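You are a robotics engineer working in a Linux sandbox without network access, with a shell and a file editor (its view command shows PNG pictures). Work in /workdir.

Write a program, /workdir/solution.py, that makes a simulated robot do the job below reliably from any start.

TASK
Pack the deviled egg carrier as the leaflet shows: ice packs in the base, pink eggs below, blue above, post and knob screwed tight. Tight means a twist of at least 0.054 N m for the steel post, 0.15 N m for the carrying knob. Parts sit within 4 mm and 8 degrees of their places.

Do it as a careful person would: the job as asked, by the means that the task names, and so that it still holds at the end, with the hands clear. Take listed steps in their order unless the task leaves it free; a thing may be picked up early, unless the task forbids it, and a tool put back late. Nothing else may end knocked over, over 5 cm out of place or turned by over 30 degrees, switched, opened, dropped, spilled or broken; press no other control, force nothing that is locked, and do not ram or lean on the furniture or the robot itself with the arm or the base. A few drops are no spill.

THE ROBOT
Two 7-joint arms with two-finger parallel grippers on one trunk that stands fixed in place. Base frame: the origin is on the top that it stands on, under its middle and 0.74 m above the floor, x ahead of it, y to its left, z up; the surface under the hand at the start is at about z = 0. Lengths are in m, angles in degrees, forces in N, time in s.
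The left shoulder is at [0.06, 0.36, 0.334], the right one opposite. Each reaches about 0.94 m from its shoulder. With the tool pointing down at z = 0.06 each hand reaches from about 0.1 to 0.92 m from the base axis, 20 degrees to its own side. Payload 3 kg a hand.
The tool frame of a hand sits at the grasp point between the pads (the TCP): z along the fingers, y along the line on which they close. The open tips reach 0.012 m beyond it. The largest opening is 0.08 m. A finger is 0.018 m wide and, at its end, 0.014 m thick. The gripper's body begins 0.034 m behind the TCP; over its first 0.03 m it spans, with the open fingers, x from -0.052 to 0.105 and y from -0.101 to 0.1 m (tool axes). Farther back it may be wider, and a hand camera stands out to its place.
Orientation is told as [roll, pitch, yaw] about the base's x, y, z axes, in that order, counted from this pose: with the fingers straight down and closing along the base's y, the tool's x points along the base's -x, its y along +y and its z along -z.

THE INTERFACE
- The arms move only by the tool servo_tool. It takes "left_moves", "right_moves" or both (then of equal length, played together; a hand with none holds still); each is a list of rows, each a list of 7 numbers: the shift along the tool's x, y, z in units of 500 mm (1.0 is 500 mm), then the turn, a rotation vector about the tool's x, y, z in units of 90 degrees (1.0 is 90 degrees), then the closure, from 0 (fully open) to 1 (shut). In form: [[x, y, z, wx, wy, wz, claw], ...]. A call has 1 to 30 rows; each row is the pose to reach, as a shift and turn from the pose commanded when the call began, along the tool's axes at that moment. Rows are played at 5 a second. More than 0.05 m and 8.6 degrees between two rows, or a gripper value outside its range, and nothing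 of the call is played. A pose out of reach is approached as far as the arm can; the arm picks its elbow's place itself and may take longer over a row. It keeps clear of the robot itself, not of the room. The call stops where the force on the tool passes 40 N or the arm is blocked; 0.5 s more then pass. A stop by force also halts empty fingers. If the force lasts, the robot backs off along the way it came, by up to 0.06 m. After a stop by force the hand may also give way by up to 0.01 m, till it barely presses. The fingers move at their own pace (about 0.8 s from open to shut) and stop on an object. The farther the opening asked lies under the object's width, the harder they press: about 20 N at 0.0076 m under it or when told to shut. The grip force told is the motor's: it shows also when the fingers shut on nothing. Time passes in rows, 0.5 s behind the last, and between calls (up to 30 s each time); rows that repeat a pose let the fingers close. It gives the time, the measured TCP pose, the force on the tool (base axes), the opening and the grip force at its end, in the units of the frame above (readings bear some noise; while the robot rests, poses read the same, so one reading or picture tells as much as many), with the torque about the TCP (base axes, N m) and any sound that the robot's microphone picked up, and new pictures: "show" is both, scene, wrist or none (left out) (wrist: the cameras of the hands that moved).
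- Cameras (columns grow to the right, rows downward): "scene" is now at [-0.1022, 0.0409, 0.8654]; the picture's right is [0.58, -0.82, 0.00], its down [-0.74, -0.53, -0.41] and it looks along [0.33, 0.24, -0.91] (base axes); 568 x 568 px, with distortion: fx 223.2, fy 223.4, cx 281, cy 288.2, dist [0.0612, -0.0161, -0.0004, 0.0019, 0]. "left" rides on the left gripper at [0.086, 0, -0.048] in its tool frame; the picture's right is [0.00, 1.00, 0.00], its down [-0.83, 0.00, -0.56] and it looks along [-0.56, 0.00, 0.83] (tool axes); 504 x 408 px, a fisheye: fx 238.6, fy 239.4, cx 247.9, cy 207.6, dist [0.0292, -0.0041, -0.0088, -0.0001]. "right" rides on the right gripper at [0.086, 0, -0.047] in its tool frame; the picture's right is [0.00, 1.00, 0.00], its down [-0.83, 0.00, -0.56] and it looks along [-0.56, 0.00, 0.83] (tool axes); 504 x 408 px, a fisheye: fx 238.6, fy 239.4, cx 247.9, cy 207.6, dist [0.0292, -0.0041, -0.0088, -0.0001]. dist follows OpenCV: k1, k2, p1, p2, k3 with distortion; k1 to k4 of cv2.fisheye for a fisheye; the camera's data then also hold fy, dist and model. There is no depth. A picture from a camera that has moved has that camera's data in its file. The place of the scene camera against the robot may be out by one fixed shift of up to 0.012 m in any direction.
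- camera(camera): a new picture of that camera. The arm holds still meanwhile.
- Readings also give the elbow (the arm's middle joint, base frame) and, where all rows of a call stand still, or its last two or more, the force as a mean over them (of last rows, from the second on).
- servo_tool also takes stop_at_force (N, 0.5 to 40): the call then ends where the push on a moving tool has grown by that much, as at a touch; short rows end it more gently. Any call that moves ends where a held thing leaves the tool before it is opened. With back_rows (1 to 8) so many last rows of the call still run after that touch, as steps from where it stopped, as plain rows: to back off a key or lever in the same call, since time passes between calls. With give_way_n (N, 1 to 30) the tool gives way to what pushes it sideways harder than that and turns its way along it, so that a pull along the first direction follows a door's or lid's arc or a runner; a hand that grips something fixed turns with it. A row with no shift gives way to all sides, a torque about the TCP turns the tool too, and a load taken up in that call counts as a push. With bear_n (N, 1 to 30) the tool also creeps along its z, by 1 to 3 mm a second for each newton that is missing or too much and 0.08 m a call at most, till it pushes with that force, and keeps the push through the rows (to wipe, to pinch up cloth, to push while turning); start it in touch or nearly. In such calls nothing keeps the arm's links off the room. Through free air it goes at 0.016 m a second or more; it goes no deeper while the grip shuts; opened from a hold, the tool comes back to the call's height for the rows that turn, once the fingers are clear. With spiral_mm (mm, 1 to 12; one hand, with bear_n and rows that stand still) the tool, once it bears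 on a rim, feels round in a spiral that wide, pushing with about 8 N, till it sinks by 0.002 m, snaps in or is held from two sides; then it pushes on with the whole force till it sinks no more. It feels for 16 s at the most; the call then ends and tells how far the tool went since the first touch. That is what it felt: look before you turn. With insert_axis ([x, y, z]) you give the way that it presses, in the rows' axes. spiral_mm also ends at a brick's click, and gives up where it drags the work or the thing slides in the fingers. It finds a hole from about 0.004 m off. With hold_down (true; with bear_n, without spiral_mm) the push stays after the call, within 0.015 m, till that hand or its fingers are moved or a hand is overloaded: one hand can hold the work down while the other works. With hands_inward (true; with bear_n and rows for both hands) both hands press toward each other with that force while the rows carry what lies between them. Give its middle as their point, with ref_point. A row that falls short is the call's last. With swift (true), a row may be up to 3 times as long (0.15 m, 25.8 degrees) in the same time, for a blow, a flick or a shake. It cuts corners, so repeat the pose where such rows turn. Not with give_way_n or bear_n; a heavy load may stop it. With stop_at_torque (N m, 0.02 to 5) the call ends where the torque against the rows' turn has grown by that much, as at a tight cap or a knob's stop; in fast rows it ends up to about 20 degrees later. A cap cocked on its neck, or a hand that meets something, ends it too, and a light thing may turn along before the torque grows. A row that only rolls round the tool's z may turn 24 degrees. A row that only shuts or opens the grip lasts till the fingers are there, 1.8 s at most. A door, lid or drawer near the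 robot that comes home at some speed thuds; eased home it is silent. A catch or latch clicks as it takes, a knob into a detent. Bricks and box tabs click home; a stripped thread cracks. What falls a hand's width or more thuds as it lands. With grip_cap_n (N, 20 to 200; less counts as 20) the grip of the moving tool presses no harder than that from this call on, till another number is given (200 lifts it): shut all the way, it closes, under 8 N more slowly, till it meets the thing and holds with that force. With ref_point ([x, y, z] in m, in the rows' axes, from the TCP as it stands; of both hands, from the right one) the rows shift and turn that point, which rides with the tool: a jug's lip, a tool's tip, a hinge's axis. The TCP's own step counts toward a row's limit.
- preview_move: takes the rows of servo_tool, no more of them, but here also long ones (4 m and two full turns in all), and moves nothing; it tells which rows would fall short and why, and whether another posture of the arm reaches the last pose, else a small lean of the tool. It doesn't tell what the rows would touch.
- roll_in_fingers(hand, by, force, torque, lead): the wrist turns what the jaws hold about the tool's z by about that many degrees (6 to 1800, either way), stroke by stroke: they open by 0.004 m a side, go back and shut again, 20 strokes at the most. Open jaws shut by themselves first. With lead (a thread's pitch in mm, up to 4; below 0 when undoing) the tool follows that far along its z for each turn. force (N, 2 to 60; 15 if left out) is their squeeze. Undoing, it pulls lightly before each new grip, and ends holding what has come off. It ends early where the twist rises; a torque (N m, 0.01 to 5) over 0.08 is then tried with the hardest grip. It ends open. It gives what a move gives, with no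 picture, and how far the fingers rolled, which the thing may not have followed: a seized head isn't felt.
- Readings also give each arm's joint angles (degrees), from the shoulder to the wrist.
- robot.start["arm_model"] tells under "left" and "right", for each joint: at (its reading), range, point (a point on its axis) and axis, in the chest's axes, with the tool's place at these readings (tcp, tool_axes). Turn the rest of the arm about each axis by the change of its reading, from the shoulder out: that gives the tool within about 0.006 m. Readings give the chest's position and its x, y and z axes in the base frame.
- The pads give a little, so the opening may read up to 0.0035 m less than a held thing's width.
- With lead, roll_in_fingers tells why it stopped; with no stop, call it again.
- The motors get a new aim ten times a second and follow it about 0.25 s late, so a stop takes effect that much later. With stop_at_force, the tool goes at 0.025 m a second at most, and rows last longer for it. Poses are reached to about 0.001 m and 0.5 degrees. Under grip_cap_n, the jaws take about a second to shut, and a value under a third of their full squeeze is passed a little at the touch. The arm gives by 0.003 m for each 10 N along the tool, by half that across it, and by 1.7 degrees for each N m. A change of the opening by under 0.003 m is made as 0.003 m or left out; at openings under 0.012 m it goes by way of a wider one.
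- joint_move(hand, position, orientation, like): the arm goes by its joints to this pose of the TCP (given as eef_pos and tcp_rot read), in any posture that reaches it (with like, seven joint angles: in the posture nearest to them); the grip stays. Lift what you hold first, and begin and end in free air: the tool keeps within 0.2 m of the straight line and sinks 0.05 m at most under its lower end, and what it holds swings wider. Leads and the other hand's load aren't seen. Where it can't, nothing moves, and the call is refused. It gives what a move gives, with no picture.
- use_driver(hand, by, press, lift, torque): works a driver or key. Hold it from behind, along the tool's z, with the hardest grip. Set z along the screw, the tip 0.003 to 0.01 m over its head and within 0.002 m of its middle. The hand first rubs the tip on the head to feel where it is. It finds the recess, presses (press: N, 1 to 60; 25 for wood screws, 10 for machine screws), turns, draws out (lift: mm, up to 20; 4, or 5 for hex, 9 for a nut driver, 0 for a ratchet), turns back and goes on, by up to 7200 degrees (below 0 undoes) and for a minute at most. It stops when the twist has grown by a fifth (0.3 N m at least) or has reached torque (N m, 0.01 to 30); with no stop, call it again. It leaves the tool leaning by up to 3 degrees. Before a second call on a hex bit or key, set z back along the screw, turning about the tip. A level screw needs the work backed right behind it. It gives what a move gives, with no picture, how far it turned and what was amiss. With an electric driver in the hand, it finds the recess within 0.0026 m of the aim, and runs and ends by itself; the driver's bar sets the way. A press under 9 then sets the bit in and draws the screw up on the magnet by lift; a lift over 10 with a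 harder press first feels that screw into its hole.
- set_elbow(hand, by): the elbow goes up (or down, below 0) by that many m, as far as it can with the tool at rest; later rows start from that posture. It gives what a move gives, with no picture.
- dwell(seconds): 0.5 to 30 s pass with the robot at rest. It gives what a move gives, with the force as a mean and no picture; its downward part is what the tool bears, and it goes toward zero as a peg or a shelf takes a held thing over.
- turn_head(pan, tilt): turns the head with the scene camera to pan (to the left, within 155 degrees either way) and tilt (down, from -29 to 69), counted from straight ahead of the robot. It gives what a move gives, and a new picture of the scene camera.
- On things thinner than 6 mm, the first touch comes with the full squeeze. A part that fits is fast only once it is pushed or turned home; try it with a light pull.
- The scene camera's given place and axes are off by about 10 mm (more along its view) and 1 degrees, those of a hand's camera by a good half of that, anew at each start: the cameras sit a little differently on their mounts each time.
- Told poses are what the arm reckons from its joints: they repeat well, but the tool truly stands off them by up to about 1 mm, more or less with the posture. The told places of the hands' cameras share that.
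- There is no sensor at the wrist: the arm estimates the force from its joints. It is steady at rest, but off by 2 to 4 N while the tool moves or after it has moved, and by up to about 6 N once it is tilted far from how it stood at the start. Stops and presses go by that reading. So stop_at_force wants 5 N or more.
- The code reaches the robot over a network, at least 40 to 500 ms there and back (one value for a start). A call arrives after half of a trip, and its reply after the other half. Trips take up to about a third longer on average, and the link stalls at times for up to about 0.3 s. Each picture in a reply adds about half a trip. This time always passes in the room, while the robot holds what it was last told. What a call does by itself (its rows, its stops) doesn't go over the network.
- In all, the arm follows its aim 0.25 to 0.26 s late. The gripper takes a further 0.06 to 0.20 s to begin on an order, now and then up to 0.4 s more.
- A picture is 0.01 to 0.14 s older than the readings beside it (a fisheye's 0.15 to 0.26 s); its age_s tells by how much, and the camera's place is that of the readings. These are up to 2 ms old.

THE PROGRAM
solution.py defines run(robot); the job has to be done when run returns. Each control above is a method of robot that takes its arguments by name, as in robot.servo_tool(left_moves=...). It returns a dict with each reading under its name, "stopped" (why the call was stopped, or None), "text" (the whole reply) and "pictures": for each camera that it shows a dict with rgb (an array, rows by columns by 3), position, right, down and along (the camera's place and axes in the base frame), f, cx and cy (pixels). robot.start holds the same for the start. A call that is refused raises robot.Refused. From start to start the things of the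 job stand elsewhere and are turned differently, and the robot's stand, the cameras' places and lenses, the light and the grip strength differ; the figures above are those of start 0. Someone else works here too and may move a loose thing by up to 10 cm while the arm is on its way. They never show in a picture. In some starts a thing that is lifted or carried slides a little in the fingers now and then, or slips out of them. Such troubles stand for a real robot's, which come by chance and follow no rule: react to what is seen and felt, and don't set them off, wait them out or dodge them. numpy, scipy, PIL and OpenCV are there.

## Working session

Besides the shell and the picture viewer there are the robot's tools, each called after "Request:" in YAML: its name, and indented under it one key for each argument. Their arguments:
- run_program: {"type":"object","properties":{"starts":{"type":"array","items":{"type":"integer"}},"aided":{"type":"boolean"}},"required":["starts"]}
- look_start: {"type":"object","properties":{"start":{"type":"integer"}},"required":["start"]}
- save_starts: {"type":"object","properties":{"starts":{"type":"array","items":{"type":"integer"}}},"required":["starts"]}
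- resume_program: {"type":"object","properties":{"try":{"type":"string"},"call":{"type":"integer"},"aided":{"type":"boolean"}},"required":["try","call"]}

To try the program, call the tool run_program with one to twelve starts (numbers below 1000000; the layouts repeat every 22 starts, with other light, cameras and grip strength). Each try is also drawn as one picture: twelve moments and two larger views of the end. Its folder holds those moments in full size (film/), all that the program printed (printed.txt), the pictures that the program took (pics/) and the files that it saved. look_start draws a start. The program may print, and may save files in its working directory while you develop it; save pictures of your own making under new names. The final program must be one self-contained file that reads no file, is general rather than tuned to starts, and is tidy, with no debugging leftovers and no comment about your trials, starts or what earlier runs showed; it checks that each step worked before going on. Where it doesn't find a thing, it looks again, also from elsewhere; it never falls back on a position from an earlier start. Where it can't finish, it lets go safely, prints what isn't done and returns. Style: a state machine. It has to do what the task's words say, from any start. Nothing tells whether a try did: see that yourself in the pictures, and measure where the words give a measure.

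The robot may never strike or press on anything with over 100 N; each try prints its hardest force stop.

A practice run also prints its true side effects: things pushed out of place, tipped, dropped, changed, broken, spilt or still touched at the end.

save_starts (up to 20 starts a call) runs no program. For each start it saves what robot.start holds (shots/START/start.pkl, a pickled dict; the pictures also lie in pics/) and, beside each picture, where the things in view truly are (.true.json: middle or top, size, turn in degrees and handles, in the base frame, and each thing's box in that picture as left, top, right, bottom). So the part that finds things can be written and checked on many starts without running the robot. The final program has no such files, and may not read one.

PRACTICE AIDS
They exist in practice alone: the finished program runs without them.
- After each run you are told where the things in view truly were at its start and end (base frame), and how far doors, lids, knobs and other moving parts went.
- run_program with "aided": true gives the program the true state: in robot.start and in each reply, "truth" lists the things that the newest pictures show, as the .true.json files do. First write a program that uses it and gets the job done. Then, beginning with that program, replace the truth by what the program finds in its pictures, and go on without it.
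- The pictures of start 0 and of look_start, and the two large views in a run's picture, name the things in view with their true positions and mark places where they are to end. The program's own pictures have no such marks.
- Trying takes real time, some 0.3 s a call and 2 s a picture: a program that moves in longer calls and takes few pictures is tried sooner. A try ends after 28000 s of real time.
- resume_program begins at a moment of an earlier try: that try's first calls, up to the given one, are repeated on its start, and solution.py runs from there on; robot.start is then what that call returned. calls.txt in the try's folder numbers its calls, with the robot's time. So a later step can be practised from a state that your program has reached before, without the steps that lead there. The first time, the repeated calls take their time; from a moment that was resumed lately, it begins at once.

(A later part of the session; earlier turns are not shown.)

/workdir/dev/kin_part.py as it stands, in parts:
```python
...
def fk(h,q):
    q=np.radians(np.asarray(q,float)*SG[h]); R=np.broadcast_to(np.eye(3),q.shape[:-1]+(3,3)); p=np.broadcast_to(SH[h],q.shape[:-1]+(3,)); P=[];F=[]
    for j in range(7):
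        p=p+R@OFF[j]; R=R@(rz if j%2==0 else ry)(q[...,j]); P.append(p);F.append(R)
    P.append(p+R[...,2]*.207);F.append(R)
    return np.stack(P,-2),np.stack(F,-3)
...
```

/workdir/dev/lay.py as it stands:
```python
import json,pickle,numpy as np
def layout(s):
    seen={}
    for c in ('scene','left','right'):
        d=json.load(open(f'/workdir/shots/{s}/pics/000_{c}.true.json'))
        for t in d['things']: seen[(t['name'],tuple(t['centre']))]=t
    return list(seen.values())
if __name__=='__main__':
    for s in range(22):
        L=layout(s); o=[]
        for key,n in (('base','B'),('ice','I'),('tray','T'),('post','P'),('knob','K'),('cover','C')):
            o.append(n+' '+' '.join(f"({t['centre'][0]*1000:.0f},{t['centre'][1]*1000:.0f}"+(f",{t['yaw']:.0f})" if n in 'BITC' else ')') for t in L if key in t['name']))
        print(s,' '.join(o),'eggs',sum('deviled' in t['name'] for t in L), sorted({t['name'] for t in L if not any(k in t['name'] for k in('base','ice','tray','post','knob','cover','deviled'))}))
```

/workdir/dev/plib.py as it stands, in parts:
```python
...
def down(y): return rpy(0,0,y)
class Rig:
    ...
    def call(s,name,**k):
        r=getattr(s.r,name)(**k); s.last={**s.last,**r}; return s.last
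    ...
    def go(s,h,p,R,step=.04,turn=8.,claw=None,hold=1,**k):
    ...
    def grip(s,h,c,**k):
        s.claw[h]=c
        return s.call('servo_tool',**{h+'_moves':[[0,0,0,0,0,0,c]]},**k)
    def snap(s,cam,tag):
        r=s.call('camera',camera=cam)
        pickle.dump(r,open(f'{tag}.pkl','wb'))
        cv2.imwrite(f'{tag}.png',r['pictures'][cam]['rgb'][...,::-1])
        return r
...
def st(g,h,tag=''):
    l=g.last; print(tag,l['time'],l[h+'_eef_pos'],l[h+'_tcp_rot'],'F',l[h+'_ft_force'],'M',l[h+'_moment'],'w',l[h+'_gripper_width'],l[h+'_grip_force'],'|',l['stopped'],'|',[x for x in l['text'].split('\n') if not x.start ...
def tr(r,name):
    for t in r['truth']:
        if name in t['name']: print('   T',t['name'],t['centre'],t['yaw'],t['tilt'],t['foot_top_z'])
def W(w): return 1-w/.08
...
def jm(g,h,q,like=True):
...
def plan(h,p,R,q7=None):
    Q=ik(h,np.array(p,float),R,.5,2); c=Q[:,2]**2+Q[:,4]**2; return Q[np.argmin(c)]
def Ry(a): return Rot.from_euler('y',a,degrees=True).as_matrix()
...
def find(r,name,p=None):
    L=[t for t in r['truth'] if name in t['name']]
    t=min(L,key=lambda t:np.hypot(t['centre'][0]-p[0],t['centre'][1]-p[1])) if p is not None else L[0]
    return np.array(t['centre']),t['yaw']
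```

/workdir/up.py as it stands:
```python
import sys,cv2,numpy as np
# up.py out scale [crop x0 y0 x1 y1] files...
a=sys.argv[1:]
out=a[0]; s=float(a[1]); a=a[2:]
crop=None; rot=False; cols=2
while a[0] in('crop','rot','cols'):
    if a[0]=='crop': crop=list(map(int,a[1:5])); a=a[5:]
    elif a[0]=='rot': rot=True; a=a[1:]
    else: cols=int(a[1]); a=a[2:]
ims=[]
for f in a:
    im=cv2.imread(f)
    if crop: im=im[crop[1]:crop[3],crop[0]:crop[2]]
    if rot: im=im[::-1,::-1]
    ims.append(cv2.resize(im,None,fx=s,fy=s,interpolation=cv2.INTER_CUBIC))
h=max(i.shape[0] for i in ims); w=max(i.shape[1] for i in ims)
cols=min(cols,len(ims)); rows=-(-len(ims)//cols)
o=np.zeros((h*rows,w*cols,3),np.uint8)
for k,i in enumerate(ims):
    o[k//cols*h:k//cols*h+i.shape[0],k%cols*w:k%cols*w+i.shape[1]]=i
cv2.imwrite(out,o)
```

Request:
resume_program:
  try: "014_start7"
  call: 45
  aided: true

```text
start 7: the program ran to its end; ended at 290 s after 58 calls; force stops 1, the hardest at 40 N; side effects: pressed on wallx- with the arm or base; picture: runs/015_start7/film.png
truly, at the start (base frame, m): carrier base middle [0.297, 0.145, 0.017], turned -90.0 degrees; ice pack middle [0.136, 0.121, 0.01], turned 32.0 degrees; ice pack middle [0.475, 0.148, 0.01], turned -88.0 degrees; egg tray middle [0.27, -0.036, 0.021], turned -86.0 degrees; pink deviled egg middle [0.411, 0.097, 0.016], turned 150.0 degrees; pink deviled egg middle [0.418, 0.242, 0.019], turned 6.0 degrees; pink deviled egg middle [0.311, 0.497, 0.016], turned -133.0 degrees; pink deviled egg middle [0.423, 0.519, 0.016], turned -119.0 degrees; egg tray middle [0.434, -0.041, 0.021], turned -83.0 degrees; blue deviled egg middle [0.153, 0.248, 0.016], turned 28.0 degrees; blue deviled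 egg middle [0.293, 0.307, 0.026], turned -98.0 degrees; blue deviled egg middle [0.414, 0.383, 0.026], turned 115.0 degrees; blue deviled egg middle [0.235, 0.401, 0.026], turned -61.0 degrees; clear cover middle [0.403, -0.255, 0.054], turned -176.0 degrees; steel post middle [0.263, -0.17, 0.066], turned -89.0 degrees; carrying knob middle [0.154, -0.162, 0.017], turned 121.0 degrees
truly, at the end (base frame, m): carrier base middle [0.296, 0.153, 0.017], turned -103.0 degrees; ice pack middle [0.136, 0.121, 0.01], turned 32.0 degrees; ice pack middle [0.475, 0.148, 0.01], turned -88.0 degrees; egg tray middle [0.296, 0.152, 0.049], turned -103.0 degrees; pink deviled egg middle [0.286, 0.196, 0.096], turned 87.0 degrees; pink deviled egg middle [0.418, 0.242, 0.019], turned 6.0 degrees; pink deviled egg middle [0.311, 0.497, 0.016], turned -133.0 degrees; pink deviled egg middle [0.423, 0.519, 0.016], turned -119.0 degrees; egg tray middle [0.296, 0.152, 0.091], turned -102.0 degrees; blue deviled egg middle [0.153, 0.248, 0.016], turned 28.0 degrees; blue deviled egg middle [0.293, 0.307, 0.026], turned -98.0 degrees; blue deviled egg middle [0.324, 0.106, 0.089], turned 72.0 degrees; blue deviled egg middle [0.235, 0.401, 0.026], turned -61.0 degrees; clear cover middle [0.296, 0.153, 0.077], turned -103.0 degrees; steel post middle [0.296, 0.153, 0.082], turned -75.0 degrees; carrying knob middle [0.154, -0.162, 0.017], turned 121.0 degrees
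 (forearm on something outside); the commanded pose is now the measured one | ['the left forearm leant on something, up to 34 N', 'hardest press of base, trunk or arm so far: 192 N', 'stops so far: 3, the hardest at 40 N', 'stopped in row 2 (left hand): the arm was blocked (forearm on something outside); the commanded pose is now the measured one']
   T pink deviled egg [0.286, 0.195, 0.176] [0.054, 0.041, 0.031] 86.0 1 [0.16, 0.192]
STOP stopped in row 2 (left hand): the arm was blocked (forearm on something outside); the commanded pose is now the measured one
short left [np.float64(0.26969576878714224), np.float64(0.19909867048300334), 0.2] [ 0.017 -0.016 -0.013]
   T pink deviled egg [0.286, 0.197, 0.096] [0.054, 0.041, 0.031] 87.0 0 [0.08, 0.111]
[67.0, -37.8, -37.0, 172.6, -33.1, 45.1, -33.6]
cover 272.6 [0.4032, -0.2551, 0.1065] [0.1, -0.2, -86.0] F [0.6, 0.0, -0.2] M [-0.22, -0.06, 0.01] w 0.0338 31.7 | None | ['hardest press of base, trunk or arm so far: 192 N', 'stops so far: 4, the hardest at 40 N']
   T clear cover [0.402, -0.255, 0.218] -176.0 0 [0.164, 0.271]
STOP stopped in row 12 (left hand): the arm was blocked (forearm on something outside); the commanded pose is now the measured one
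short left [np.float64(0.296), np.float64(0.153), 0.27] [-0.003 -0.006 -0.003]
   T clear cover [0.292, 0.147, 0.215] -104.0 0 [0.161, 0.269]
   T carrier base [0.296, 0.153, 0.017] -103.0 0 [0.0, 0.034]
[71.1, -43.0, -30.0, 163.2, -23.9, 58.2, 47.4]
STOP stopped in row 17 (left hand): the force on the tool changed by as much as was asked; the commanded pose now lies on the row's line, as far along as the tool got
short left [np.float64(0.296), np.float64(0.153), 0.1] [ 0.001 -0.     0.03 ]
down 286.3 [0.2965, 0.1527, 0.1301] [0.2, 0.1, -13.1] F [0.4, 0.6, -0.7] M [-0.08, -0.04, 0.0] w 0.0338 32.3 | stopped in row 17 (left hand): the force on the tool changed by as much as was asked; the commanded pose now lies on the row's line, as far along as the tool got | ['hardest press of base, trunk or arm so far: 192 N', 'stops so far: 5, the hardest at 40 N', "stopped in row 17 (left hand): the force on the tool changed by as much as was asked; the commanded pose now lies on the row's line, as far along as the tool got"]
   T clear cover [0.296, 0.153, 0.077] -103.0 0 [0.023, 0.132]
   T carrier base [0.296, 0.153, 0.017] -103.0 0 [0.0, 0.034]
   T clear cover [0.296, 0.153, 0.077] -103.0 0 [0.024, 0.131]
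   T carrier base [0.296, 0.153, 0.017] -103.0 0 [0.0, 0.034]
```

```bash
cd /workdir; cut -c1-330 runs/015_start7/printed.txt | head -40; r=runs/015_start7; python3 up.py v/a.png 1.0 rot cols 4 $r/s1.png $r/t2_a.png $r/t2_b.png $r/t2_c.png $r/egg0_b.png $r/cov_0.png $r/cov_1.png $r/cov_a.png $r/cov_b.png $r/cov_c.png $r/cov_d.png $r/cov_e.png
```

```text
[{'name': 'steel post', 'centre': [0.296, 0.153, 0.082], 'size': [0.012, 0.012, 0.123], 'yaw': -75.0, 'tilt': 0, 'foot_top_z': [0.02, 0.143]}]
tray 213.8 [0.4338, -0.0407, 0.0394] [0.1, -0.2, -83.1] F [0.2, 0.6, 1.2] M [-0.17, -0.19, 0.01] w 0.0216 31.7 | None | []
[46.4, 30.3, 0.5, 126.2, -0.5, 23.2, -35.7]
   T carrier base [0.296, 0.153, 0.017] [0.15, 0.134, 0.034] -103.0 0 [0.0, 0.034]
   T egg tray [0.297, 0.153, 0.049] -103.0 0 [0.028, 0.07]
   T egg tray [0.297, 0.152, 0.181] -103.0 0 [0.16, 0.203]
[44.2, -29.4, -3.5, 169.8, -3.2, 39.3, -59.5]
STOP stopped in row 7 (left hand): the force on the tool changed by as much as was asked; the commanded pose now lies on the row's line, as far along as the tool got
short left [np.float64(0.2975), np.float64(0.153), 0.112] [0.    0.    0.056]
down 221.9 [0.2977, 0.1532, 0.1684] [-0.1, -0.1, -103.1] F [-1.1, 1.1, -0.8] M [-0.1, -0.21, -0.11] w 0.0216 32.0 | stopped in row 7 (left hand): the force on the tool changed by as much as was asked; the commanded pose now lies on the row's line, as far along as the tool got | ["stopped in row 7 (left hand): the force on the to
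   T egg tray [0.297, 0.153, 0.049] -103.0 0 [0.028, 0.07]
   T egg tray [0.297, 0.153, 0.15] -103.0 0 [0.128, 0.171]
   T carrier base [0.296, 0.153, 0.017] -103.0 0 [0.0, 0.034]
   T egg tray [0.297, 0.153, 0.049] -103.0 0 [0.028, 0.07]
   T egg tray [0.296, 0.153, 0.091] -103.0 0 [0.07, 0.112]
   T steel post [0.296, 0.153, 0.082] -75.0 0 [0.02, 0.143]
   T carrier base [0.296, 0.153, 0.017] -103.0 0 [0.0, 0.034]
egg 232.7 [0.4139, 0.3826, 0.0297] [-0.4, 0.2, -65.0] F [-1.0, 0.4, 0.8] M [-0.04, -0.38, -0.03] w 0.0338 4.3 | None | []
egg down [0.322 0.107] 240.4 [0.3228, 0.1065, 0.0975] [0.2, 0.0, -103.0] F [0.3, 1.7, 0.7] M [-0.33, -0.19, -0.02] w 0.0338 4.2 | None | []
   T blue deviled egg [0.323, 0.107, 0.093] [0.054, 0.041, 0.031] 77.0 1 [0.078, 0.109]
   T blue deviled egg [0.323, 0.107, 0.087] [0.054, 0.041, 0.031] 77.0 1 [0.071, 0.104]
[50.6, -19.1, -7.5, 161.1, -3.6, 37.9, -56.7]
STOP stopped in row 3 (left hand): the force on the tool passed its limit at 40 N (the readings are from after the stop); the commanded pose is now the measured one
short left [0.411, 0.097, 0.02] [0.    0.    0.007]
egg 251.6 [0.411, 0.0969, 0.0273] [-0.1, 0.5, -30.7] F [-0.4, 1.3, 3.4] M [-0.02, 0.07, -0.24] w 0.034 3.4 | None | ['stops so far: 1, the hardest at 40 N']
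STOP stopped in row 11 (left hand): the arm was blocked (forearm on something outside); the commanded pose is now the measured one
short left [np.float64(0.26969576878714224), np.float64(0.19909867048300334), 0.19] [ 0.017 -0.004 -0.002]
STOP stopped in row 2 (left hand): the arm was blocked (forearm on something outside); the commanded pose is now the measured one
short left [np.float64(0.26969576878714224), np.float64(0.19909867048300334), 0.097] [ 0.016 -0.004  0.09 ]
egg down [0.27  0.199] 258.1 [0.2861, 0.1949, 0.1874] [-0.1, 1.2, -94.8] F [0.0, 1.1, 0.4] M [-0.17, -0.18, -0.1] w 0.034 3.9 | stopped in row 2 (left hand): the arm was blocked (forearm on something outside); the commanded pose is now the measured one | ['the left forearm leant on something, up to 34 N', 'hardest press of base,
   T pink deviled egg [0.286, 0.195, 0.176] [0.054, 0.041, 0.031] 86.0 1 [0.16, 0.192]
STOP stopped in row 2 (left hand): the arm was blocked (forearm on something outside); the commanded pose is now the measured one
short left [np.float64(0.26969576878714224), np.float64(0.19909867048300334), 0.2] [ 0.017 -0.016 -0.013]
   T pink deviled egg [0.286, 0.197, 0.096] [0.054, 0.041, 0.031] 87.0 0 [0.08, 0.111]
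[67.0, -37.8, -37.0, 172.6, -33.1, 45.1, -33.6]
cover 272.6 [0.4032, -0.2551, 0.1065] [0.1, -0.2, -86.0] F [0.6, 0.0, -0.2] M [-0.22, -0.06, 0.01] w 0.0338 31.7 | None | ['hardest press of base, trunk or arm so far: 192 N', 'stops so far: 4, the hardest at 40 N']
   T clear cover [0.402, -0.255, 0.218] -176.0 0 [0.164, 0.271]
STOP stopped in row 12 (left hand): the arm was blocked (forearm on something outside); the commanded pose is now the measured one
short left [np.float64(0.296), np.float64(0.153), 0.27] [-0.003 -0.006 -0.003]
   T clear cover [0.292, 0.147, 0.215] -104.0 0 [0.161, 0.269]
```

View /workdir/v/a.png

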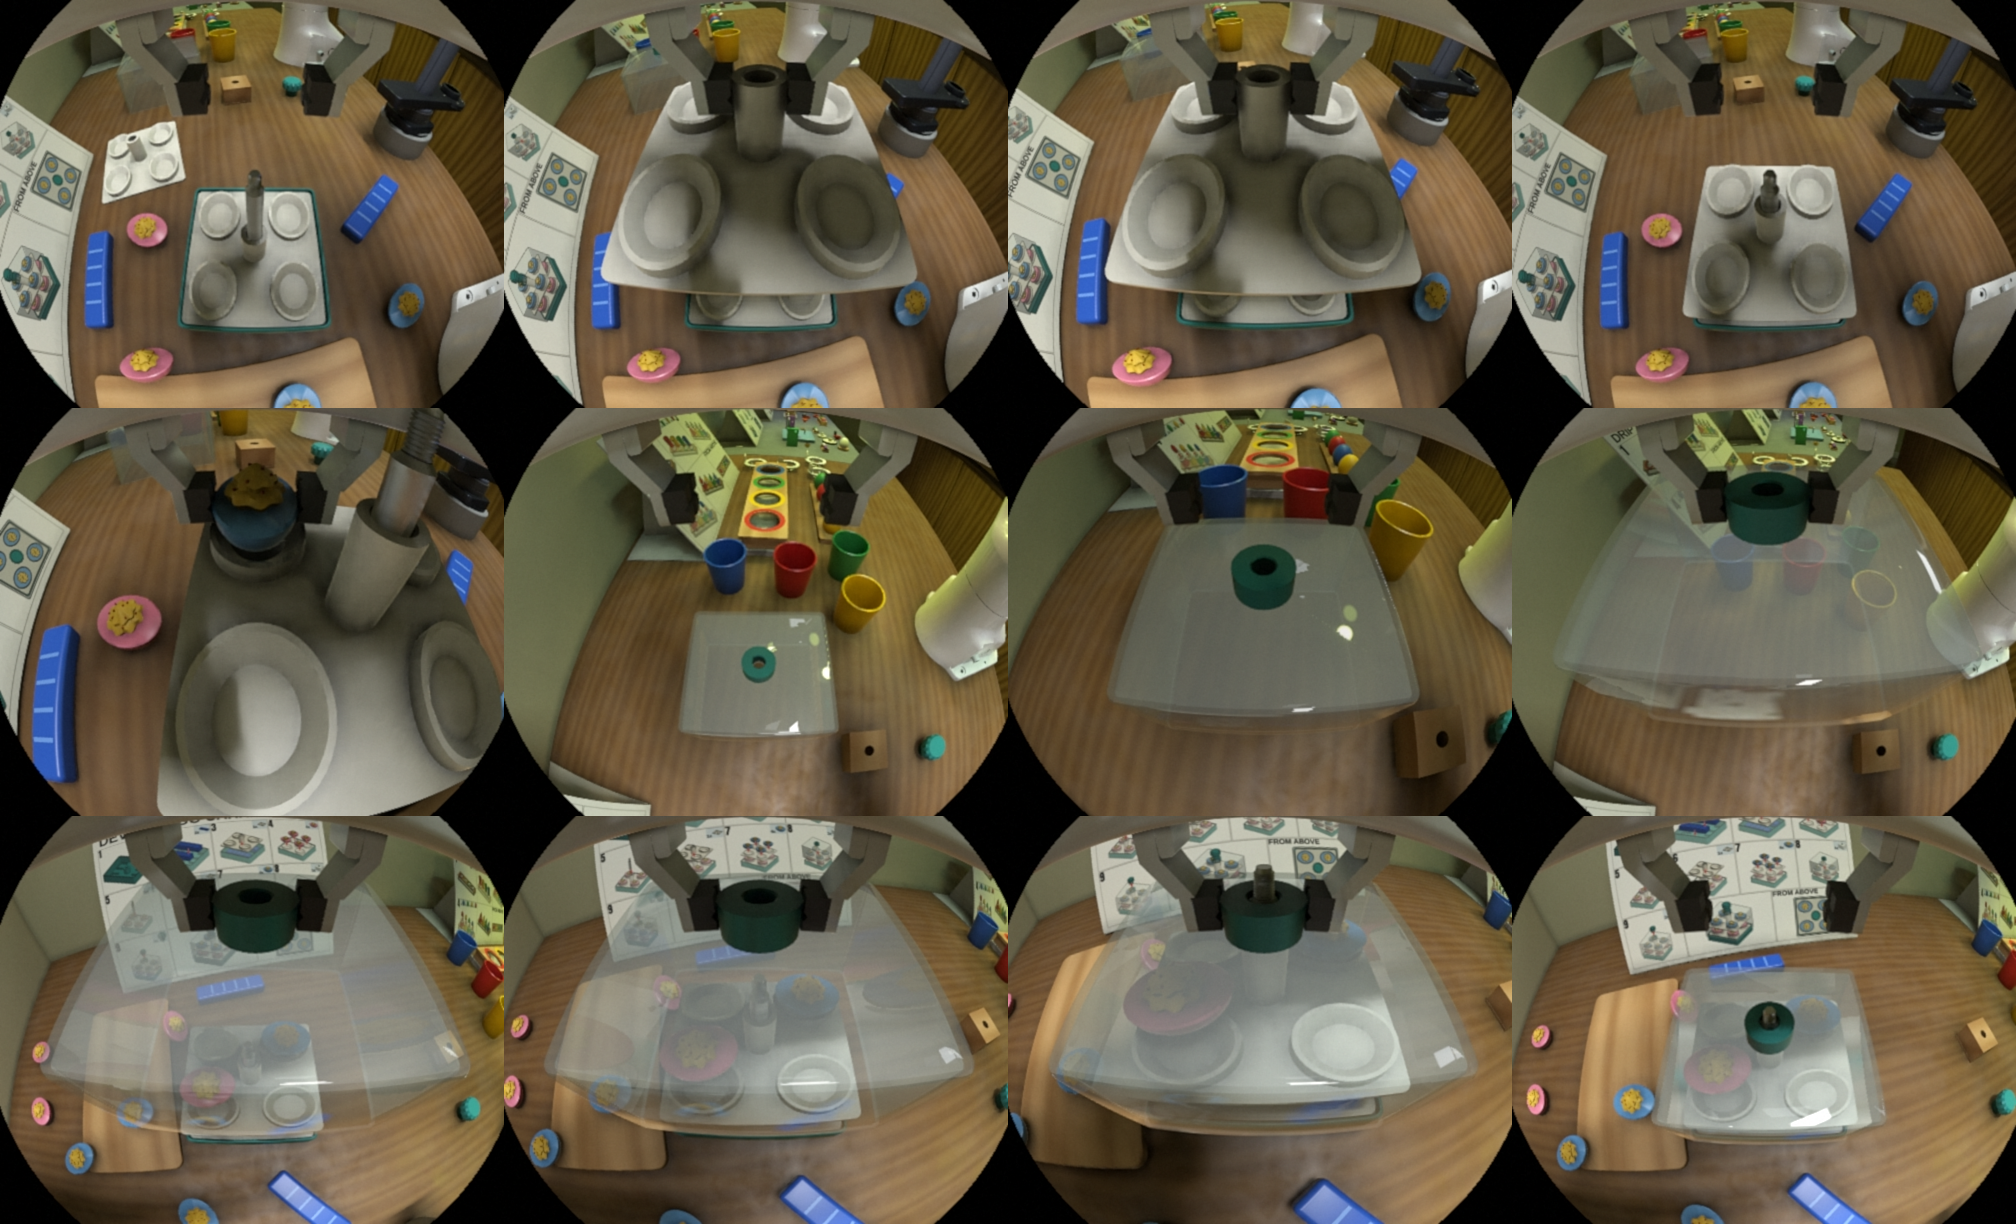

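View /workdir/runs/015_start7/film.png

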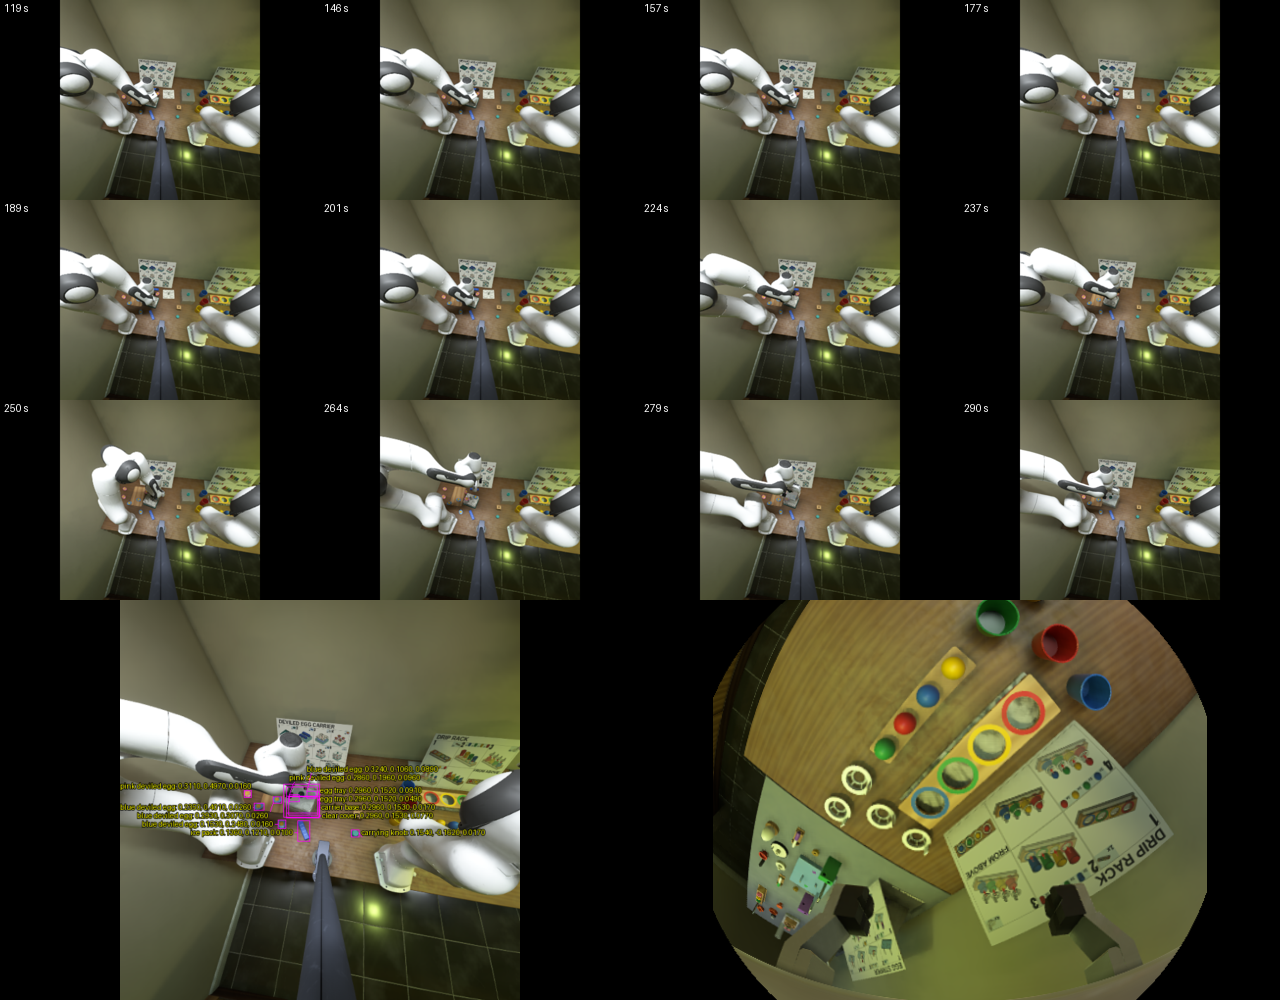

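```bash
cd /workdir; cat > /tmp/a.py <<'EOF'
import numpy as np,sys
sys.path.insert(0,'dev')
exec(open('dev/kin_part.py').read())
np.set_printoptions(precision=3,suppress=True,linewidth=200)
for q in ([67.0, -37.8, -37.0, 172.6, -33.1, 45.1, -33.6],[71.1, -43.0, -30.0, 163.2, -23.9, 58.2, 47.4],[44.2, -29.4, -3.5, 169.8, -3.2, 39.3, -59.5]):
    P,F=fk('left',q); print(P[2],P[3],'axis4',F[3][:,1],'fore',F[3][:,2], 'knee',P[3]+F[3]@[-.0825,0,0], P[4])
from lay import layout
for s in range(22):
    L=layout(s); o=[]
    for t in L:
        if 'deviled' in t['name']:
            c=np.array(t['centre']); o.append((np.hypot(*(c[:2]-[.06,.36])),np.hypot(*(c[:2]-[.06,-.36])),c,t['yaw'],t['tilt']))
    o.sort(key=lambda x:x[0])
    print(s,' '.join(f"[{a*100:.0f}/{b*100:.0f} ({c[0]*100:.0f},{c[1]*100:.0f}){'T' if t>5 else ''}]" for a,b,c,y,t in o))
EOF
python3 /tmp/a.py
cat > dev/p12.py <<'EOF'
def run(robot):
    g=Rig(robot); h='right'
    g.last={**g.last,**robot.dwell(seconds=.5)}
    r=g.snap('left','s0'); B,by=find(r,'base')
    g.go('left',[.36,.2,.22],down(-13)); jm(g,'left',plan('left',[.42,.40,.30],down(0)))
    jm(g,h,plan(h,[.35,-.2,.3],down(40)))
    p=np.array([.154,-.162,.024]); az=65; R=down(az)@Ry(-22)
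    print(R[:,2])
    jm(g,h,plan(h,p-R[:,2]*.10+[.01,.02,0],R)); g.snap(h,'k0')
    g.go(h,p-R[:,2]*.05,R,claw=W(.06)); g.snap(h,'k1');  g.go(h,p,R,step=.01); g.grip(h,1); st(g,h,'knob'); print(g.last['right_joint angles'])
    g.go(h,p-R[:,2]*.06,R); r=g.snap(h,'k2'); tr(r,'knob')
    s=np.array([.25,-.05,.024])
    jm(g,h,plan(h,s+[0,0,.06],R)); g.go(h,s+[0,0,.0005],R,step=.01); g.grip(h,W(.06)); g.go(h,s+[0,0,.06],R); R=down(60); g.go(h,s+[0,0,.06],R); r=g.snap(h,'k3'); tr(r,'knob')
    c,_=find(r,'knob'); g.go(h,[*c[:2],.026],R,step=.01); g.grip(h,1); st(g,h,'knob')
    g.go(h,[*c[:2],.2],R); g.go(h,[*B[:2],.2],R); r=g.snap(h,'k4'); tr(r,'knob'); tr(r,'post')
    g.go(h,[*B[:2],.175],R); g.snap(h,'k5')
    g.go(h,[*B[:2],.14],R,step=.004,stop_at_force=5); st(g,h,'down'); r=g.snap(h,'k6'); tr(r,'knob')
    for k in range(4):
        g.call('roll_in_fingers',hand=h,by=360,force=15,torque=.2,lead=1.25); st(g,h,'roll'); print(g.last['right_joint angles']); r=g.snap(h,f'roll{k}'); tr(r,'knob'); tr(r,'base'); tr(r,'cover')
EOF
cat dev/plib.py dev/kin_part.py dev/p12.py > solution.py; tail -2 runs/015_start7/calls.txt
```

```text
[-0.016  0.538  0.584] [0.05  0.51  0.624] axis4 [ 0.549  0.75  -0.369] fore [ 0.341 -0.604 -0.721] knee [0.113 0.487 0.673] [0.244 0.256 0.396]
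[-0.01   0.564  0.565] [0.046 0.528 0.614] axis4 [ 0.701  0.626 -0.341] fore [ 0.408 -0.744 -0.529] knee [0.094 0.509 0.678] [0.251 0.223 0.475]
[-0.051  0.468  0.609] [0.004 0.422 0.65 ] axis4 [ 0.658  0.753 -0.03 ] fore [ 0.464 -0.436 -0.771] knee [0.053 0.381 0.702] [0.231 0.213 0.406]
0 [13/83 (14,46)] [29/95 (27,56)] [32/103 (17,66)] [37/103 (30,65)] [40/96 (42,54)] [41/102 (38,61)] [48/115 (31,77)]
1 [14/67 (19,30)] [16/56 (8,20)] [19/76 (25,38)] [22/84 (25,46)] [22/69 (27,29)] [28/79 (34,38)] [32/73 (38,29)] [46/91 (52,42)]
2 [13/81 (16,44)] [20/90 (17,53)] [23/95 (9,59)] [35/103 (24,66)] [39/99 (39,57)] [49/117 (29,79)] [51/111 (47,67)] [62/122 (52,77)]
3 [16/84 (18,47)] [22/93 (15,56)] [31/102 (14,66)] [41/112 (19,76)] [42/97 (44,54)T] [44/106 (39,65)] [54/115 (47,72)T] [56/120 (42,79)]
4 [22/92 (18,55)] [30/101 (16,64)T] [31/103 (8,67)] [35/97 (34,57)] [40/99 (40,57)] [45/107 (39,66)] [47/116 (26,78)] [53/118 (38,78)]
5 [15/58 (5,22)] [19/78 (25,40)] [20/70 (26,31)] [28/89 (31,49)] [33/77 (38,34)] [34/70 (38,26)] [42/77 (48,29)] [53/90 (59,36)]
6 [18/89 (12,52)] [31/102 (12,66)] [42/107 (34,68)] [50/117 (32,78)] [55/119 (41,78)] [58/128 (29,90)] [65/126 (54,81)] [67/132 (45,90)]
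7 [15/62 (15,25)] [18/78 (24,40)] [24/71 (29,31)] [29/89 (31,50)] [35/82 (41,38)] [38/70 (42,24)T] [40/95 (42,52)] [44/58 (41,10)]
8 [14/58 (5,22)] [20/80 (25,42)T] [23/67 (27,28)] [29/87 (34,46)] [33/73 (38,29)] [40/90 (45,45)] [42/78 (48,30)] [50/92 (56,41)]
9 [17/77 (22,39)] [19/55 (14,19)] [24/68 (29,28)] [29/90 (32,50)] [33/80 (38,37)] [38/70 (42,24)T] [40/92 (44,48)] [42/84 (48,37)]
10 [13/82 (16,45)] [27/97 (18,61)] [38/108 (23,70)] [40/105 (32,66)] [42/101 (42,59)] [50/110 (45,67)] [55/120 (41,79)] [65/120 (61,71)]
11 [19/88 (17,51)] [30/101 (15,64)] [41/106 (34,66)] [45/102 (45,58)] [45/113 (31,74)] [47/108 (43,66)] [55/119 (41,78)]
12 [15/86 (14,49)] [23/94 (14,57)] [31/96 (28,58)] [35/91 (38,49)] [41/109 (28,71)] [42/90 (47,44)T] [43/108 (36,68)] [50/109 (46,66)]
13 [12/79 (17,42)] [17/56 (10,20)] [22/79 (28,40)] [23/86 (26,48)] [30/88 (34,48)] [37/89 (42,45)] [38/70 (42,24)T] [48/93 (53,44)]
14 [14/81 (17,44)] [15/87 (9,51)] [27/98 (17,61)] [33/98 (30,59)] [41/99 (42,56)] [42/112 (20,76)] [53/120 (34,81)] [56/118 (45,75)]
15 [19/90 (12,54)] [28/99 (17,62)] [35/104 (24,67)] [43/114 (17,78)] [50/115 (38,74)] [51/111 (46,68)] [59/128 (30,90)] [66/131 (46,88)]
16 [28/95 (24,57)] [38/98 (38,57)] [44/115 (21,78)] [48/104 (48,59)] [50/110 (45,67)] [57/119 (47,76)]
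17 [14/58 (6,22)] [24/49 (12,13)] [27/63 (30,22)] [30/84 (35,43)] [31/42 (12,5)] [34/80 (40,36)T] [37/67 (40,21)] [43/82 (49,34)]
18 [17/64 (20,27)] [18/57 (15,20)] [21/86 (23,48)] [24/76 (30,36)] [26/48 (16,12)] [27/70 (32,28)] [37/90 (41,47)] [48/95 (53,47)]
19 [26/97 (14,61)] [36/104 (25,67)] [38/103 (33,63)] [41/113 (13,77)] [45/101 (47,56)] [46/108 (41,66)] [51/116 (38,76)] [60/118 (54,72)]
20 [13/84 (11,48)] [22/94 (10,58)] [35/106 (14,70)] [44/115 (20,78)T] [49/111 (43,69)] [53/119 (37,79)] [56/119 (45,77)] [68/130 (54,85)]
21 [16/80 (20,43)] [20/52 (10,16)] [25/71 (30,31)] [25/63 (27,23)] [31/65 (34,23)] [36/85 (41,41)] [37/68 (40,23)] [45/82 (51,33)]
102 289.6 s servo_tool
103 289.9 s camera
```

Request:
resume_program:
  try: "015_start7"
  call: 102
  aided: true

```text
start 7: the program crashed; ended at 299 s after 5 calls; force stops 1, the hardest at 40 N; side effects: pressed on wallx- with the arm or base; picture: runs/016_start7/film.png
truly, at the start (base frame, m): carrier base middle [0.297, 0.145, 0.017], turned -90.0 degrees; ice pack middle [0.136, 0.121, 0.01], turned 32.0 degrees; ice pack middle [0.475, 0.148, 0.01], turned -88.0 degrees; egg tray middle [0.27, -0.036, 0.021], turned -86.0 degrees; pink deviled egg middle [0.411, 0.097, 0.016], turned 150.0 degrees; pink deviled egg middle [0.418, 0.242, 0.019], turned 6.0 degrees; pink deviled egg middle [0.311, 0.497, 0.016], turned -133.0 degrees; pink deviled egg middle [0.423, 0.519, 0.016], turned -119.0 degrees; egg tray middle [0.434, -0.041, 0.021], turned -83.0 degrees; blue deviled egg middle [0.153, 0.248, 0.016], turned 28.0 degrees; blue deviled egg middle [0.293, 0.307, 0.026], turned -98.0 degrees; blue deviled egg middle [0.414, 0.383, 0.026], turned 115.0 degrees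; blue deviled egg middle [0.235, 0.401, 0.026], turned -61.0 degrees; clear cover middle [0.403, -0.255, 0.054], turned -176.0 degrees; steel post middle [0.263, -0.17, 0.066], turned -89.0 degrees; carrying knob middle [0.154, -0.162, 0.017], turned 121.0 degrees
truly, at the end (base frame, m): carrier base middle [0.296, 0.153, 0.017], turned -103.0 degrees; ice pack middle [0.136, 0.121, 0.01], turned 32.0 degrees; ice pack middle [0.475, 0.148, 0.01], turned -88.0 degrees; egg tray middle [0.296, 0.152, 0.049], turned -103.0 degrees; pink deviled egg middle [0.286, 0.196, 0.096], turned 87.0 degrees; pink deviled egg middle [0.418, 0.242, 0.019], turned 6.0 degrees; pink deviled egg middle [0.311, 0.497, 0.016], turned -133.0 degrees; pink deviled egg middle [0.423, 0.519, 0.016], turned -119.0 degrees; egg tray middle [0.296, 0.152, 0.091], turned -102.0 degrees; blue deviled egg middle [0.153, 0.248, 0.016], turned 28.0 degrees; blue deviled egg middle [0.293, 0.307, 0.026], turned -98.0 degrees; blue deviled egg middle [0.324, 0.106, 0.089], turned 72.0 degrees; blue deviled egg middle [0.235, 0.401, 0.026], turned -61.0 degrees; clear cover middle [0.296, 0.153, 0.077], turned -103.0 degrees; steel post middle [0.296, 0.153, 0.082], turned -75.0 degrees; carrying knob middle [0.154, -0.162, 0.017], turned 121.0 degrees
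jm [ -6.7 -31.1   0.3 154.2   0.2  57.   -6.5] -> [-6.2, -31.3, -0.1, 154.3, -0.1, 56.7, -6.5] err [ 0. -0.  0.] dt 3.0 real 4.2 None ['hardest press of base, trunk or arm so far: 192 N', 'stops so far: 5, the hardest at 40 N']
jm [ 29.1 -37.8  -0.2 158.8  -0.1  59.  -11. ] -> [29.3, -37.8, -0.4, 158.9, -0.3, 58.8, -11.0] err [ 0.  0. -0.] dt 3.1 real 4.8 None ['hardest press of base, trunk or arm so far: 192 N', 'stops so far: 5, the hardest at 40 N']
[ 0.158  0.34  -0.927]
Traceback (most recent call last):
  File "solution.py", line 130, in run
    jm(g,h,plan(h,p-R[:,2]*.10+[.01,.02,0],R)); g.snap(h,'k0')
           ~~~~^^^^^^^^^^^^^^^^^^^^^^^^^^^^^^
  File "solution.py", line 76, in plan
    Q=ik(h,np.array(p,float),R,.5,2); c=Q[:,2]**2+Q[:,4]**2; return Q[np.argmin(c)]
                                                                      ~~~~~~~~~^^^
ValueError: attempt to get argmin of an empty sequence
```

```bash
cd /workdir; sed -i 's/Ry(-22)/Ry(24)/' dev/p12.py; cat dev/plib.py dev/kin_part.py dev/p12.py > solution.py; python3 - <<'EOF'
exec(open('/workdir/solution.py').read())
p=np.array([.154,-.162,.024]); R=down(65)@Ry(24); print(R[:,2])
for x in (p-R[:,2]*.10+[.01,.02,0],p-R[:,2]*.05,p,[.25,-.05,.084]): print(plan('right',x,R))
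EOF
```

```text
[-0.172 -0.369 -0.914]
[ 66.619  -5.329  -2.05  161.028  -0.463  48.298   0.   ]
[ 71.06   -0.745  -6.431 168.039  -0.379  36.701   0.   ]
[ 64.573   9.701   0.036 169.415  -0.392  24.884   0.   ]
[ 58.957  10.701   0.324 146.072  -3.246  47.168  -3.   ]
```

Request:
resume_program:
  try: "015_start7"
  call: 102
  aided: true

```text
start 7: the program ran to its end; ended at 455 s after 36 calls; force stops 0; side effects: pressed on wallx- with the arm or base; picture: runs/017_start7/film.png
truly, at the start (base frame, m): carrier base middle [0.297, 0.145, 0.017], turned -90.0 degrees; ice pack middle [0.136, 0.121, 0.01], turned 32.0 degrees; ice pack middle [0.475, 0.148, 0.01], turned -88.0 degrees; egg tray middle [0.27, -0.036, 0.021], turned -86.0 degrees; pink deviled egg middle [0.411, 0.097, 0.016], turned 150.0 degrees; pink deviled egg middle [0.418, 0.242, 0.019], turned 6.0 degrees; pink deviled egg middle [0.311, 0.497, 0.016], turned -133.0 degrees; pink deviled egg middle [0.423, 0.519, 0.016], turned -119.0 degrees; egg tray middle [0.434, -0.041, 0.021], turned -83.0 degrees; blue deviled egg middle [0.153, 0.248, 0.016], turned 28.0 degrees; blue deviled egg middle [0.293, 0.307, 0.026], turned -98.0 degrees; blue deviled egg middle [0.414, 0.383, 0.026], turned 115.0 degrees; blue deviled egg middle [0.235, 0.401, 0.026], turned -61.0 degrees; clear cover middle [0.403, -0.255, 0.054], turned -176.0 degrees; steel post middle [0.263, -0.17, 0.066], turned -89.0 degrees; carrying knob middle [0.154, -0.162, 0.017], turned 121.0 degrees
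truly, at the end (base frame, m): carrier base middle [0.297, 0.153, 0.017], turned -103.0 degrees; ice pack middle [0.136, 0.121, 0.01], turned 32.0 degrees; ice pack middle [0.475, 0.148, 0.01], turned -88.0 degrees; egg tray middle [0.297, 0.153, 0.049], turned -103.0 degrees; pink deviled egg middle [0.287, 0.197, 0.096], turned 86.0 degrees; pink deviled egg middle [0.418, 0.242, 0.019], turned 6.0 degrees; pink deviled egg middle [0.311, 0.497, 0.016], turned -133.0 degrees; pink deviled egg middle [0.423, 0.519, 0.016], turned -119.0 degrees; egg tray middle [0.297, 0.152, 0.091], turned -102.0 degrees; blue deviled egg middle [0.153, 0.248, 0.016], turned 28.0 degrees; blue deviled egg middle [0.293, 0.307, 0.026], turned -98.0 degrees; blue deviled egg middle [0.324, 0.106, 0.089], turned 71.0 degrees; blue deviled egg middle [0.235, 0.401, 0.026], turned -61.0 degrees; clear cover middle [0.297, 0.153, 0.077], turned -103.0 degrees; steel post middle [0.297, 0.153, 0.082], turned -76.0 degrees; carrying knob middle [0.297, 0.153, 0.15], turned 118.0 degrees
[-0.1, 0.0, 59.8] F [-0.9, 1.0, 0.6] M [-0.09, 0.02, 0.04] w 0.0367 31.4 | stopped in row 4 (right hand): the force on the tool changed by as much as was asked; the commanded pose now lies on the row's line, as far along as the tool got | ['hardest press of base, trunk or arm so far: 192 N', 'stops so far: 5, the hardest at 40 N', "stopped in row 4 (right hand): the force on the tool changed by as much as was asked; the commanded pose now lies on the row's line, as far along as the tool got"]
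   T carrying knob [0.296, 0.154, 0.159] 121.0 0 [0.142, 0.175]
roll 359.8 [0.2957, 0.1522, 0.1658] [-0.5, -0.2, 60.1] F [-1.6, -2.6, -1.5] M [0.54, -0.1, 0.07] w 0.0569 0.0 | None | ['hardest press of base, trunk or arm so far: 192 N', 'stops so far: 5, the hardest at 40 N', 'fingers rolled: 360.0', 'strokes: 4']
[51.0, 16.5, 14.4, 124.2, -7.1, 39.8, 10.2]
   T carrying knob [0.296, 0.153, 0.154] 121.0 0 [0.138, 0.171]
   T carrier base [0.296, 0.153, 0.017] -102.0 0 [0.0, 0.034]
   T clear cover [0.296, 0.153, 0.077] -103.0 0 [0.024, 0.131]
roll 390.7 [0.2953, 0.1517, 0.1648] [-1.5, -0.4, 60.1] F [-0.5, -1.4, -1.6] M [0.39, 0.07, 0.17] w 0.0569 0.0 | None | ['hardest press of base, trunk or arm so far: 192 N', 'stops so far: 5, the hardest at 40 N', 'fingers rolled: 360.0', 'strokes: 4']
[46.3, 17.0, 19.3, 124.3, -11.0, 39.9, 13.3]
   T carrying knob [0.296, 0.153, 0.153] 121.0 0 [0.136, 0.169]
   T carrier base [0.296, 0.153, 0.017] -102.0 0 [0.0, 0.034]
   T clear cover [0.296, 0.153, 0.077] -103.0 0 [0.024, 0.131]
roll 422.6 [0.2961, 0.1526, 0.1641] [-1.1, -0.4, 60.2] F [1.0, -1.1, -1.7] M [0.16, 0.1, 0.26] w 0.0567 0.0 | None | ['hardest press of base, trunk or arm so far: 192 N', 'stops so far: 5, the hardest at 40 N', 'fingers rolled: 360.0', 'strokes: 4']
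[43.2, 17.5, 22.4, 124.1, -12.1, 39.9, 13.8]
   T carrying knob [0.297, 0.153, 0.152] 119.0 0 [0.135, 0.168]
   T carrier base [0.297, 0.153, 0.017] -103.0 0 [0.0, 0.034]
   T clear cover [0.297, 0.153, 0.077] -103.0 0 [0.024, 0.131]
roll 454.6 [0.296, 0.1524, 0.1633] [-1.1, -0.3, 59.8] F [-0.3, -1.9, -3.1] M [0.3, 0.12, 0.15] w 0.0567 0.1 | None | ['hardest press of base, trunk or arm so far: 192 N', 'stops so far: 5, the hardest at 40 N', 'fingers rolled: 360.0', 'strokes: 4']
[41.6, 17.9, 24.0, 124.0, -13.0, 40.1, 14.8]
   T carrying knob [0.297, 0.153, 0.15] 118.0 0 [0.134, 0.167]
   T carrier base [0.297, 0.153, 0.017] -103.0 0 [0.0, 0.034]
   T clear cover [0.297, 0.153, 0.077] -103.0 0 [0.024, 0.131]
```

```bash
cd /workdir; sed "s/'hardest press[^]]*N',\? \?//g" runs/017_start7/printed.txt | cut -c1-200 | head -20; r=runs/017_start7; python3 up.py v/a.png 1.0 rot cols 4 $r/k0.png $r/k1.png $r/k2.png $r/k3.png $r/k4.png $r/k5.png $r/k6.png $r/roll3.png; tail -2 $r/calls.txt
cat > dev/p13.py <<'EOF'
def st(g,h,tag=''):
    l=g.last; print(tag,l['time'],l[h+'_eef_pos'],l[h+'_tcp_rot'],'F',l[h+'_ft_force'],'M',l[h+'_moment'],'w',l[h+'_gripper_width'],l[h+'_grip_force'],[x for x in l['text'].split('\n') if not x.startswith(('left_','right_','chest','head','time','left joints','right joints','taken','hardest','stops so'))])
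def run(robot):
    g=Rig(robot); h='right'
    for k in range(5):
        g.call('roll_in_fingers',hand=h,by=360,force=15,torque=.2,lead=1.25); st(g,h,'roll'); r=g.snap(h,f'roll{k}'); tr(r,'knob'); tr(r,'base')
        if g.last['stopped']: break
EOF
cat dev/plib.py dev/kin_part.py dev/p13.py > solution.py
```

```text
jm [ -6.7 -31.1   0.3 154.2   0.2  57.   -6.5] -> [-6.1, -31.0, -0.2, 154.1, -0.1, 57.0, -6.5] err [ 0. -0. -0.] dt 3.1 real 3.5 None []
jm [ 29.1 -37.8  -0.2 158.8  -0.1  59.  -11. ] -> [29.3, -37.8, -0.2, 159.0, -0.5, 58.7, -10.6] err [-0.     0.    -0.001] dt 3.1 real 3.7 None []
[-0.172 -0.369 -0.914]
jm [ 66.6  -5.3  -2.  161.   -0.5  48.3   0. ] -> [63.5, -5.3, 1.2, 160.9, -0.1, 48.4, -0.3] err [ 0.  0. -0.] dt 2.1 real 2.1 None []
knob 307.2 [0.1548, -0.1621, 0.0236] [0.1, 23.9, 65.0] F [-0.9, -1.8, -1.7] M [0.16, -0.03, 0.28] w 0.0367 31.8 | None | []
[62.6, 9.8, 1.5, 169.4, -1.3, 24.7, 0.5]
   T carrying knob [0.164, -0.14, 0.072] 121.0 0 [0.056, 0.089]
jm [ 59.   10.7   0.3 146.1  -3.2  47.2  -3. ] -> [58.5, 10.7, 0.7, 146.0, -3.3, 47.1, -3.0] err [ 0.001  0.    -0.   ] dt 2.1 real 4.1 None []
   T carrying knob [0.249, -0.05, 0.017] 121.0 0 [0.0, 0.033]
knob 321.9 [0.249, -0.0509, 0.0252] [0.1, 0.1, 59.9] F [0.6, 1.0, 0.1] M [0.13, 0.11, 0.09] w 0.0367 31.9 | None | []
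   T carrying knob [0.296, 0.154, 0.192] 122.0 0 [0.175, 0.208]
   T steel post [0.296, 0.153, 0.082] -75.0 0 [0.02, 0.143]
STOP stopped in row 4 (right hand): the force on the tool changed by as much as was asked; the commanded pose now lies on the row's line, as far along as the tool got
short right [np.float64(0.296), np.float64(0.153), 0.14] [-0.     0.     0.027]
down 329.8 [0.2958, 0.153, 0.1672] [-0.1, 0.0, 59.8] F [-0.9, 1.0, 0.6] M [-0.09, 0.02, 0.04] w 0.0367 31.4 | stopped in row 4 (right hand): the force on the tool changed by as much as was asked; the 
   T carrying knob [0.296, 0.154, 0.159] 121.0 0 [0.142, 0.175]
roll 359.8 [0.2957, 0.1522, 0.1658] [-0.5, -0.2, 60.1] F [-1.6, -2.6, -1.5] M [0.54, -0.1, 0.07] w 0.0569 0.0 | None | ['fingers rolled: 360.0', 'strokes: 4']
[51.0, 16.5, 14.4, 124.2, -7.1, 39.8, 10.2]
   T carrying knob [0.296, 0.153, 0.154] 121.0 0 [0.138, 0.171]
   T carrier base [0.296, 0.153, 0.017] -102.0 0 [0.0, 0.034]
137 454.6 s roll_in_fingers
138 454.9 s camera
```

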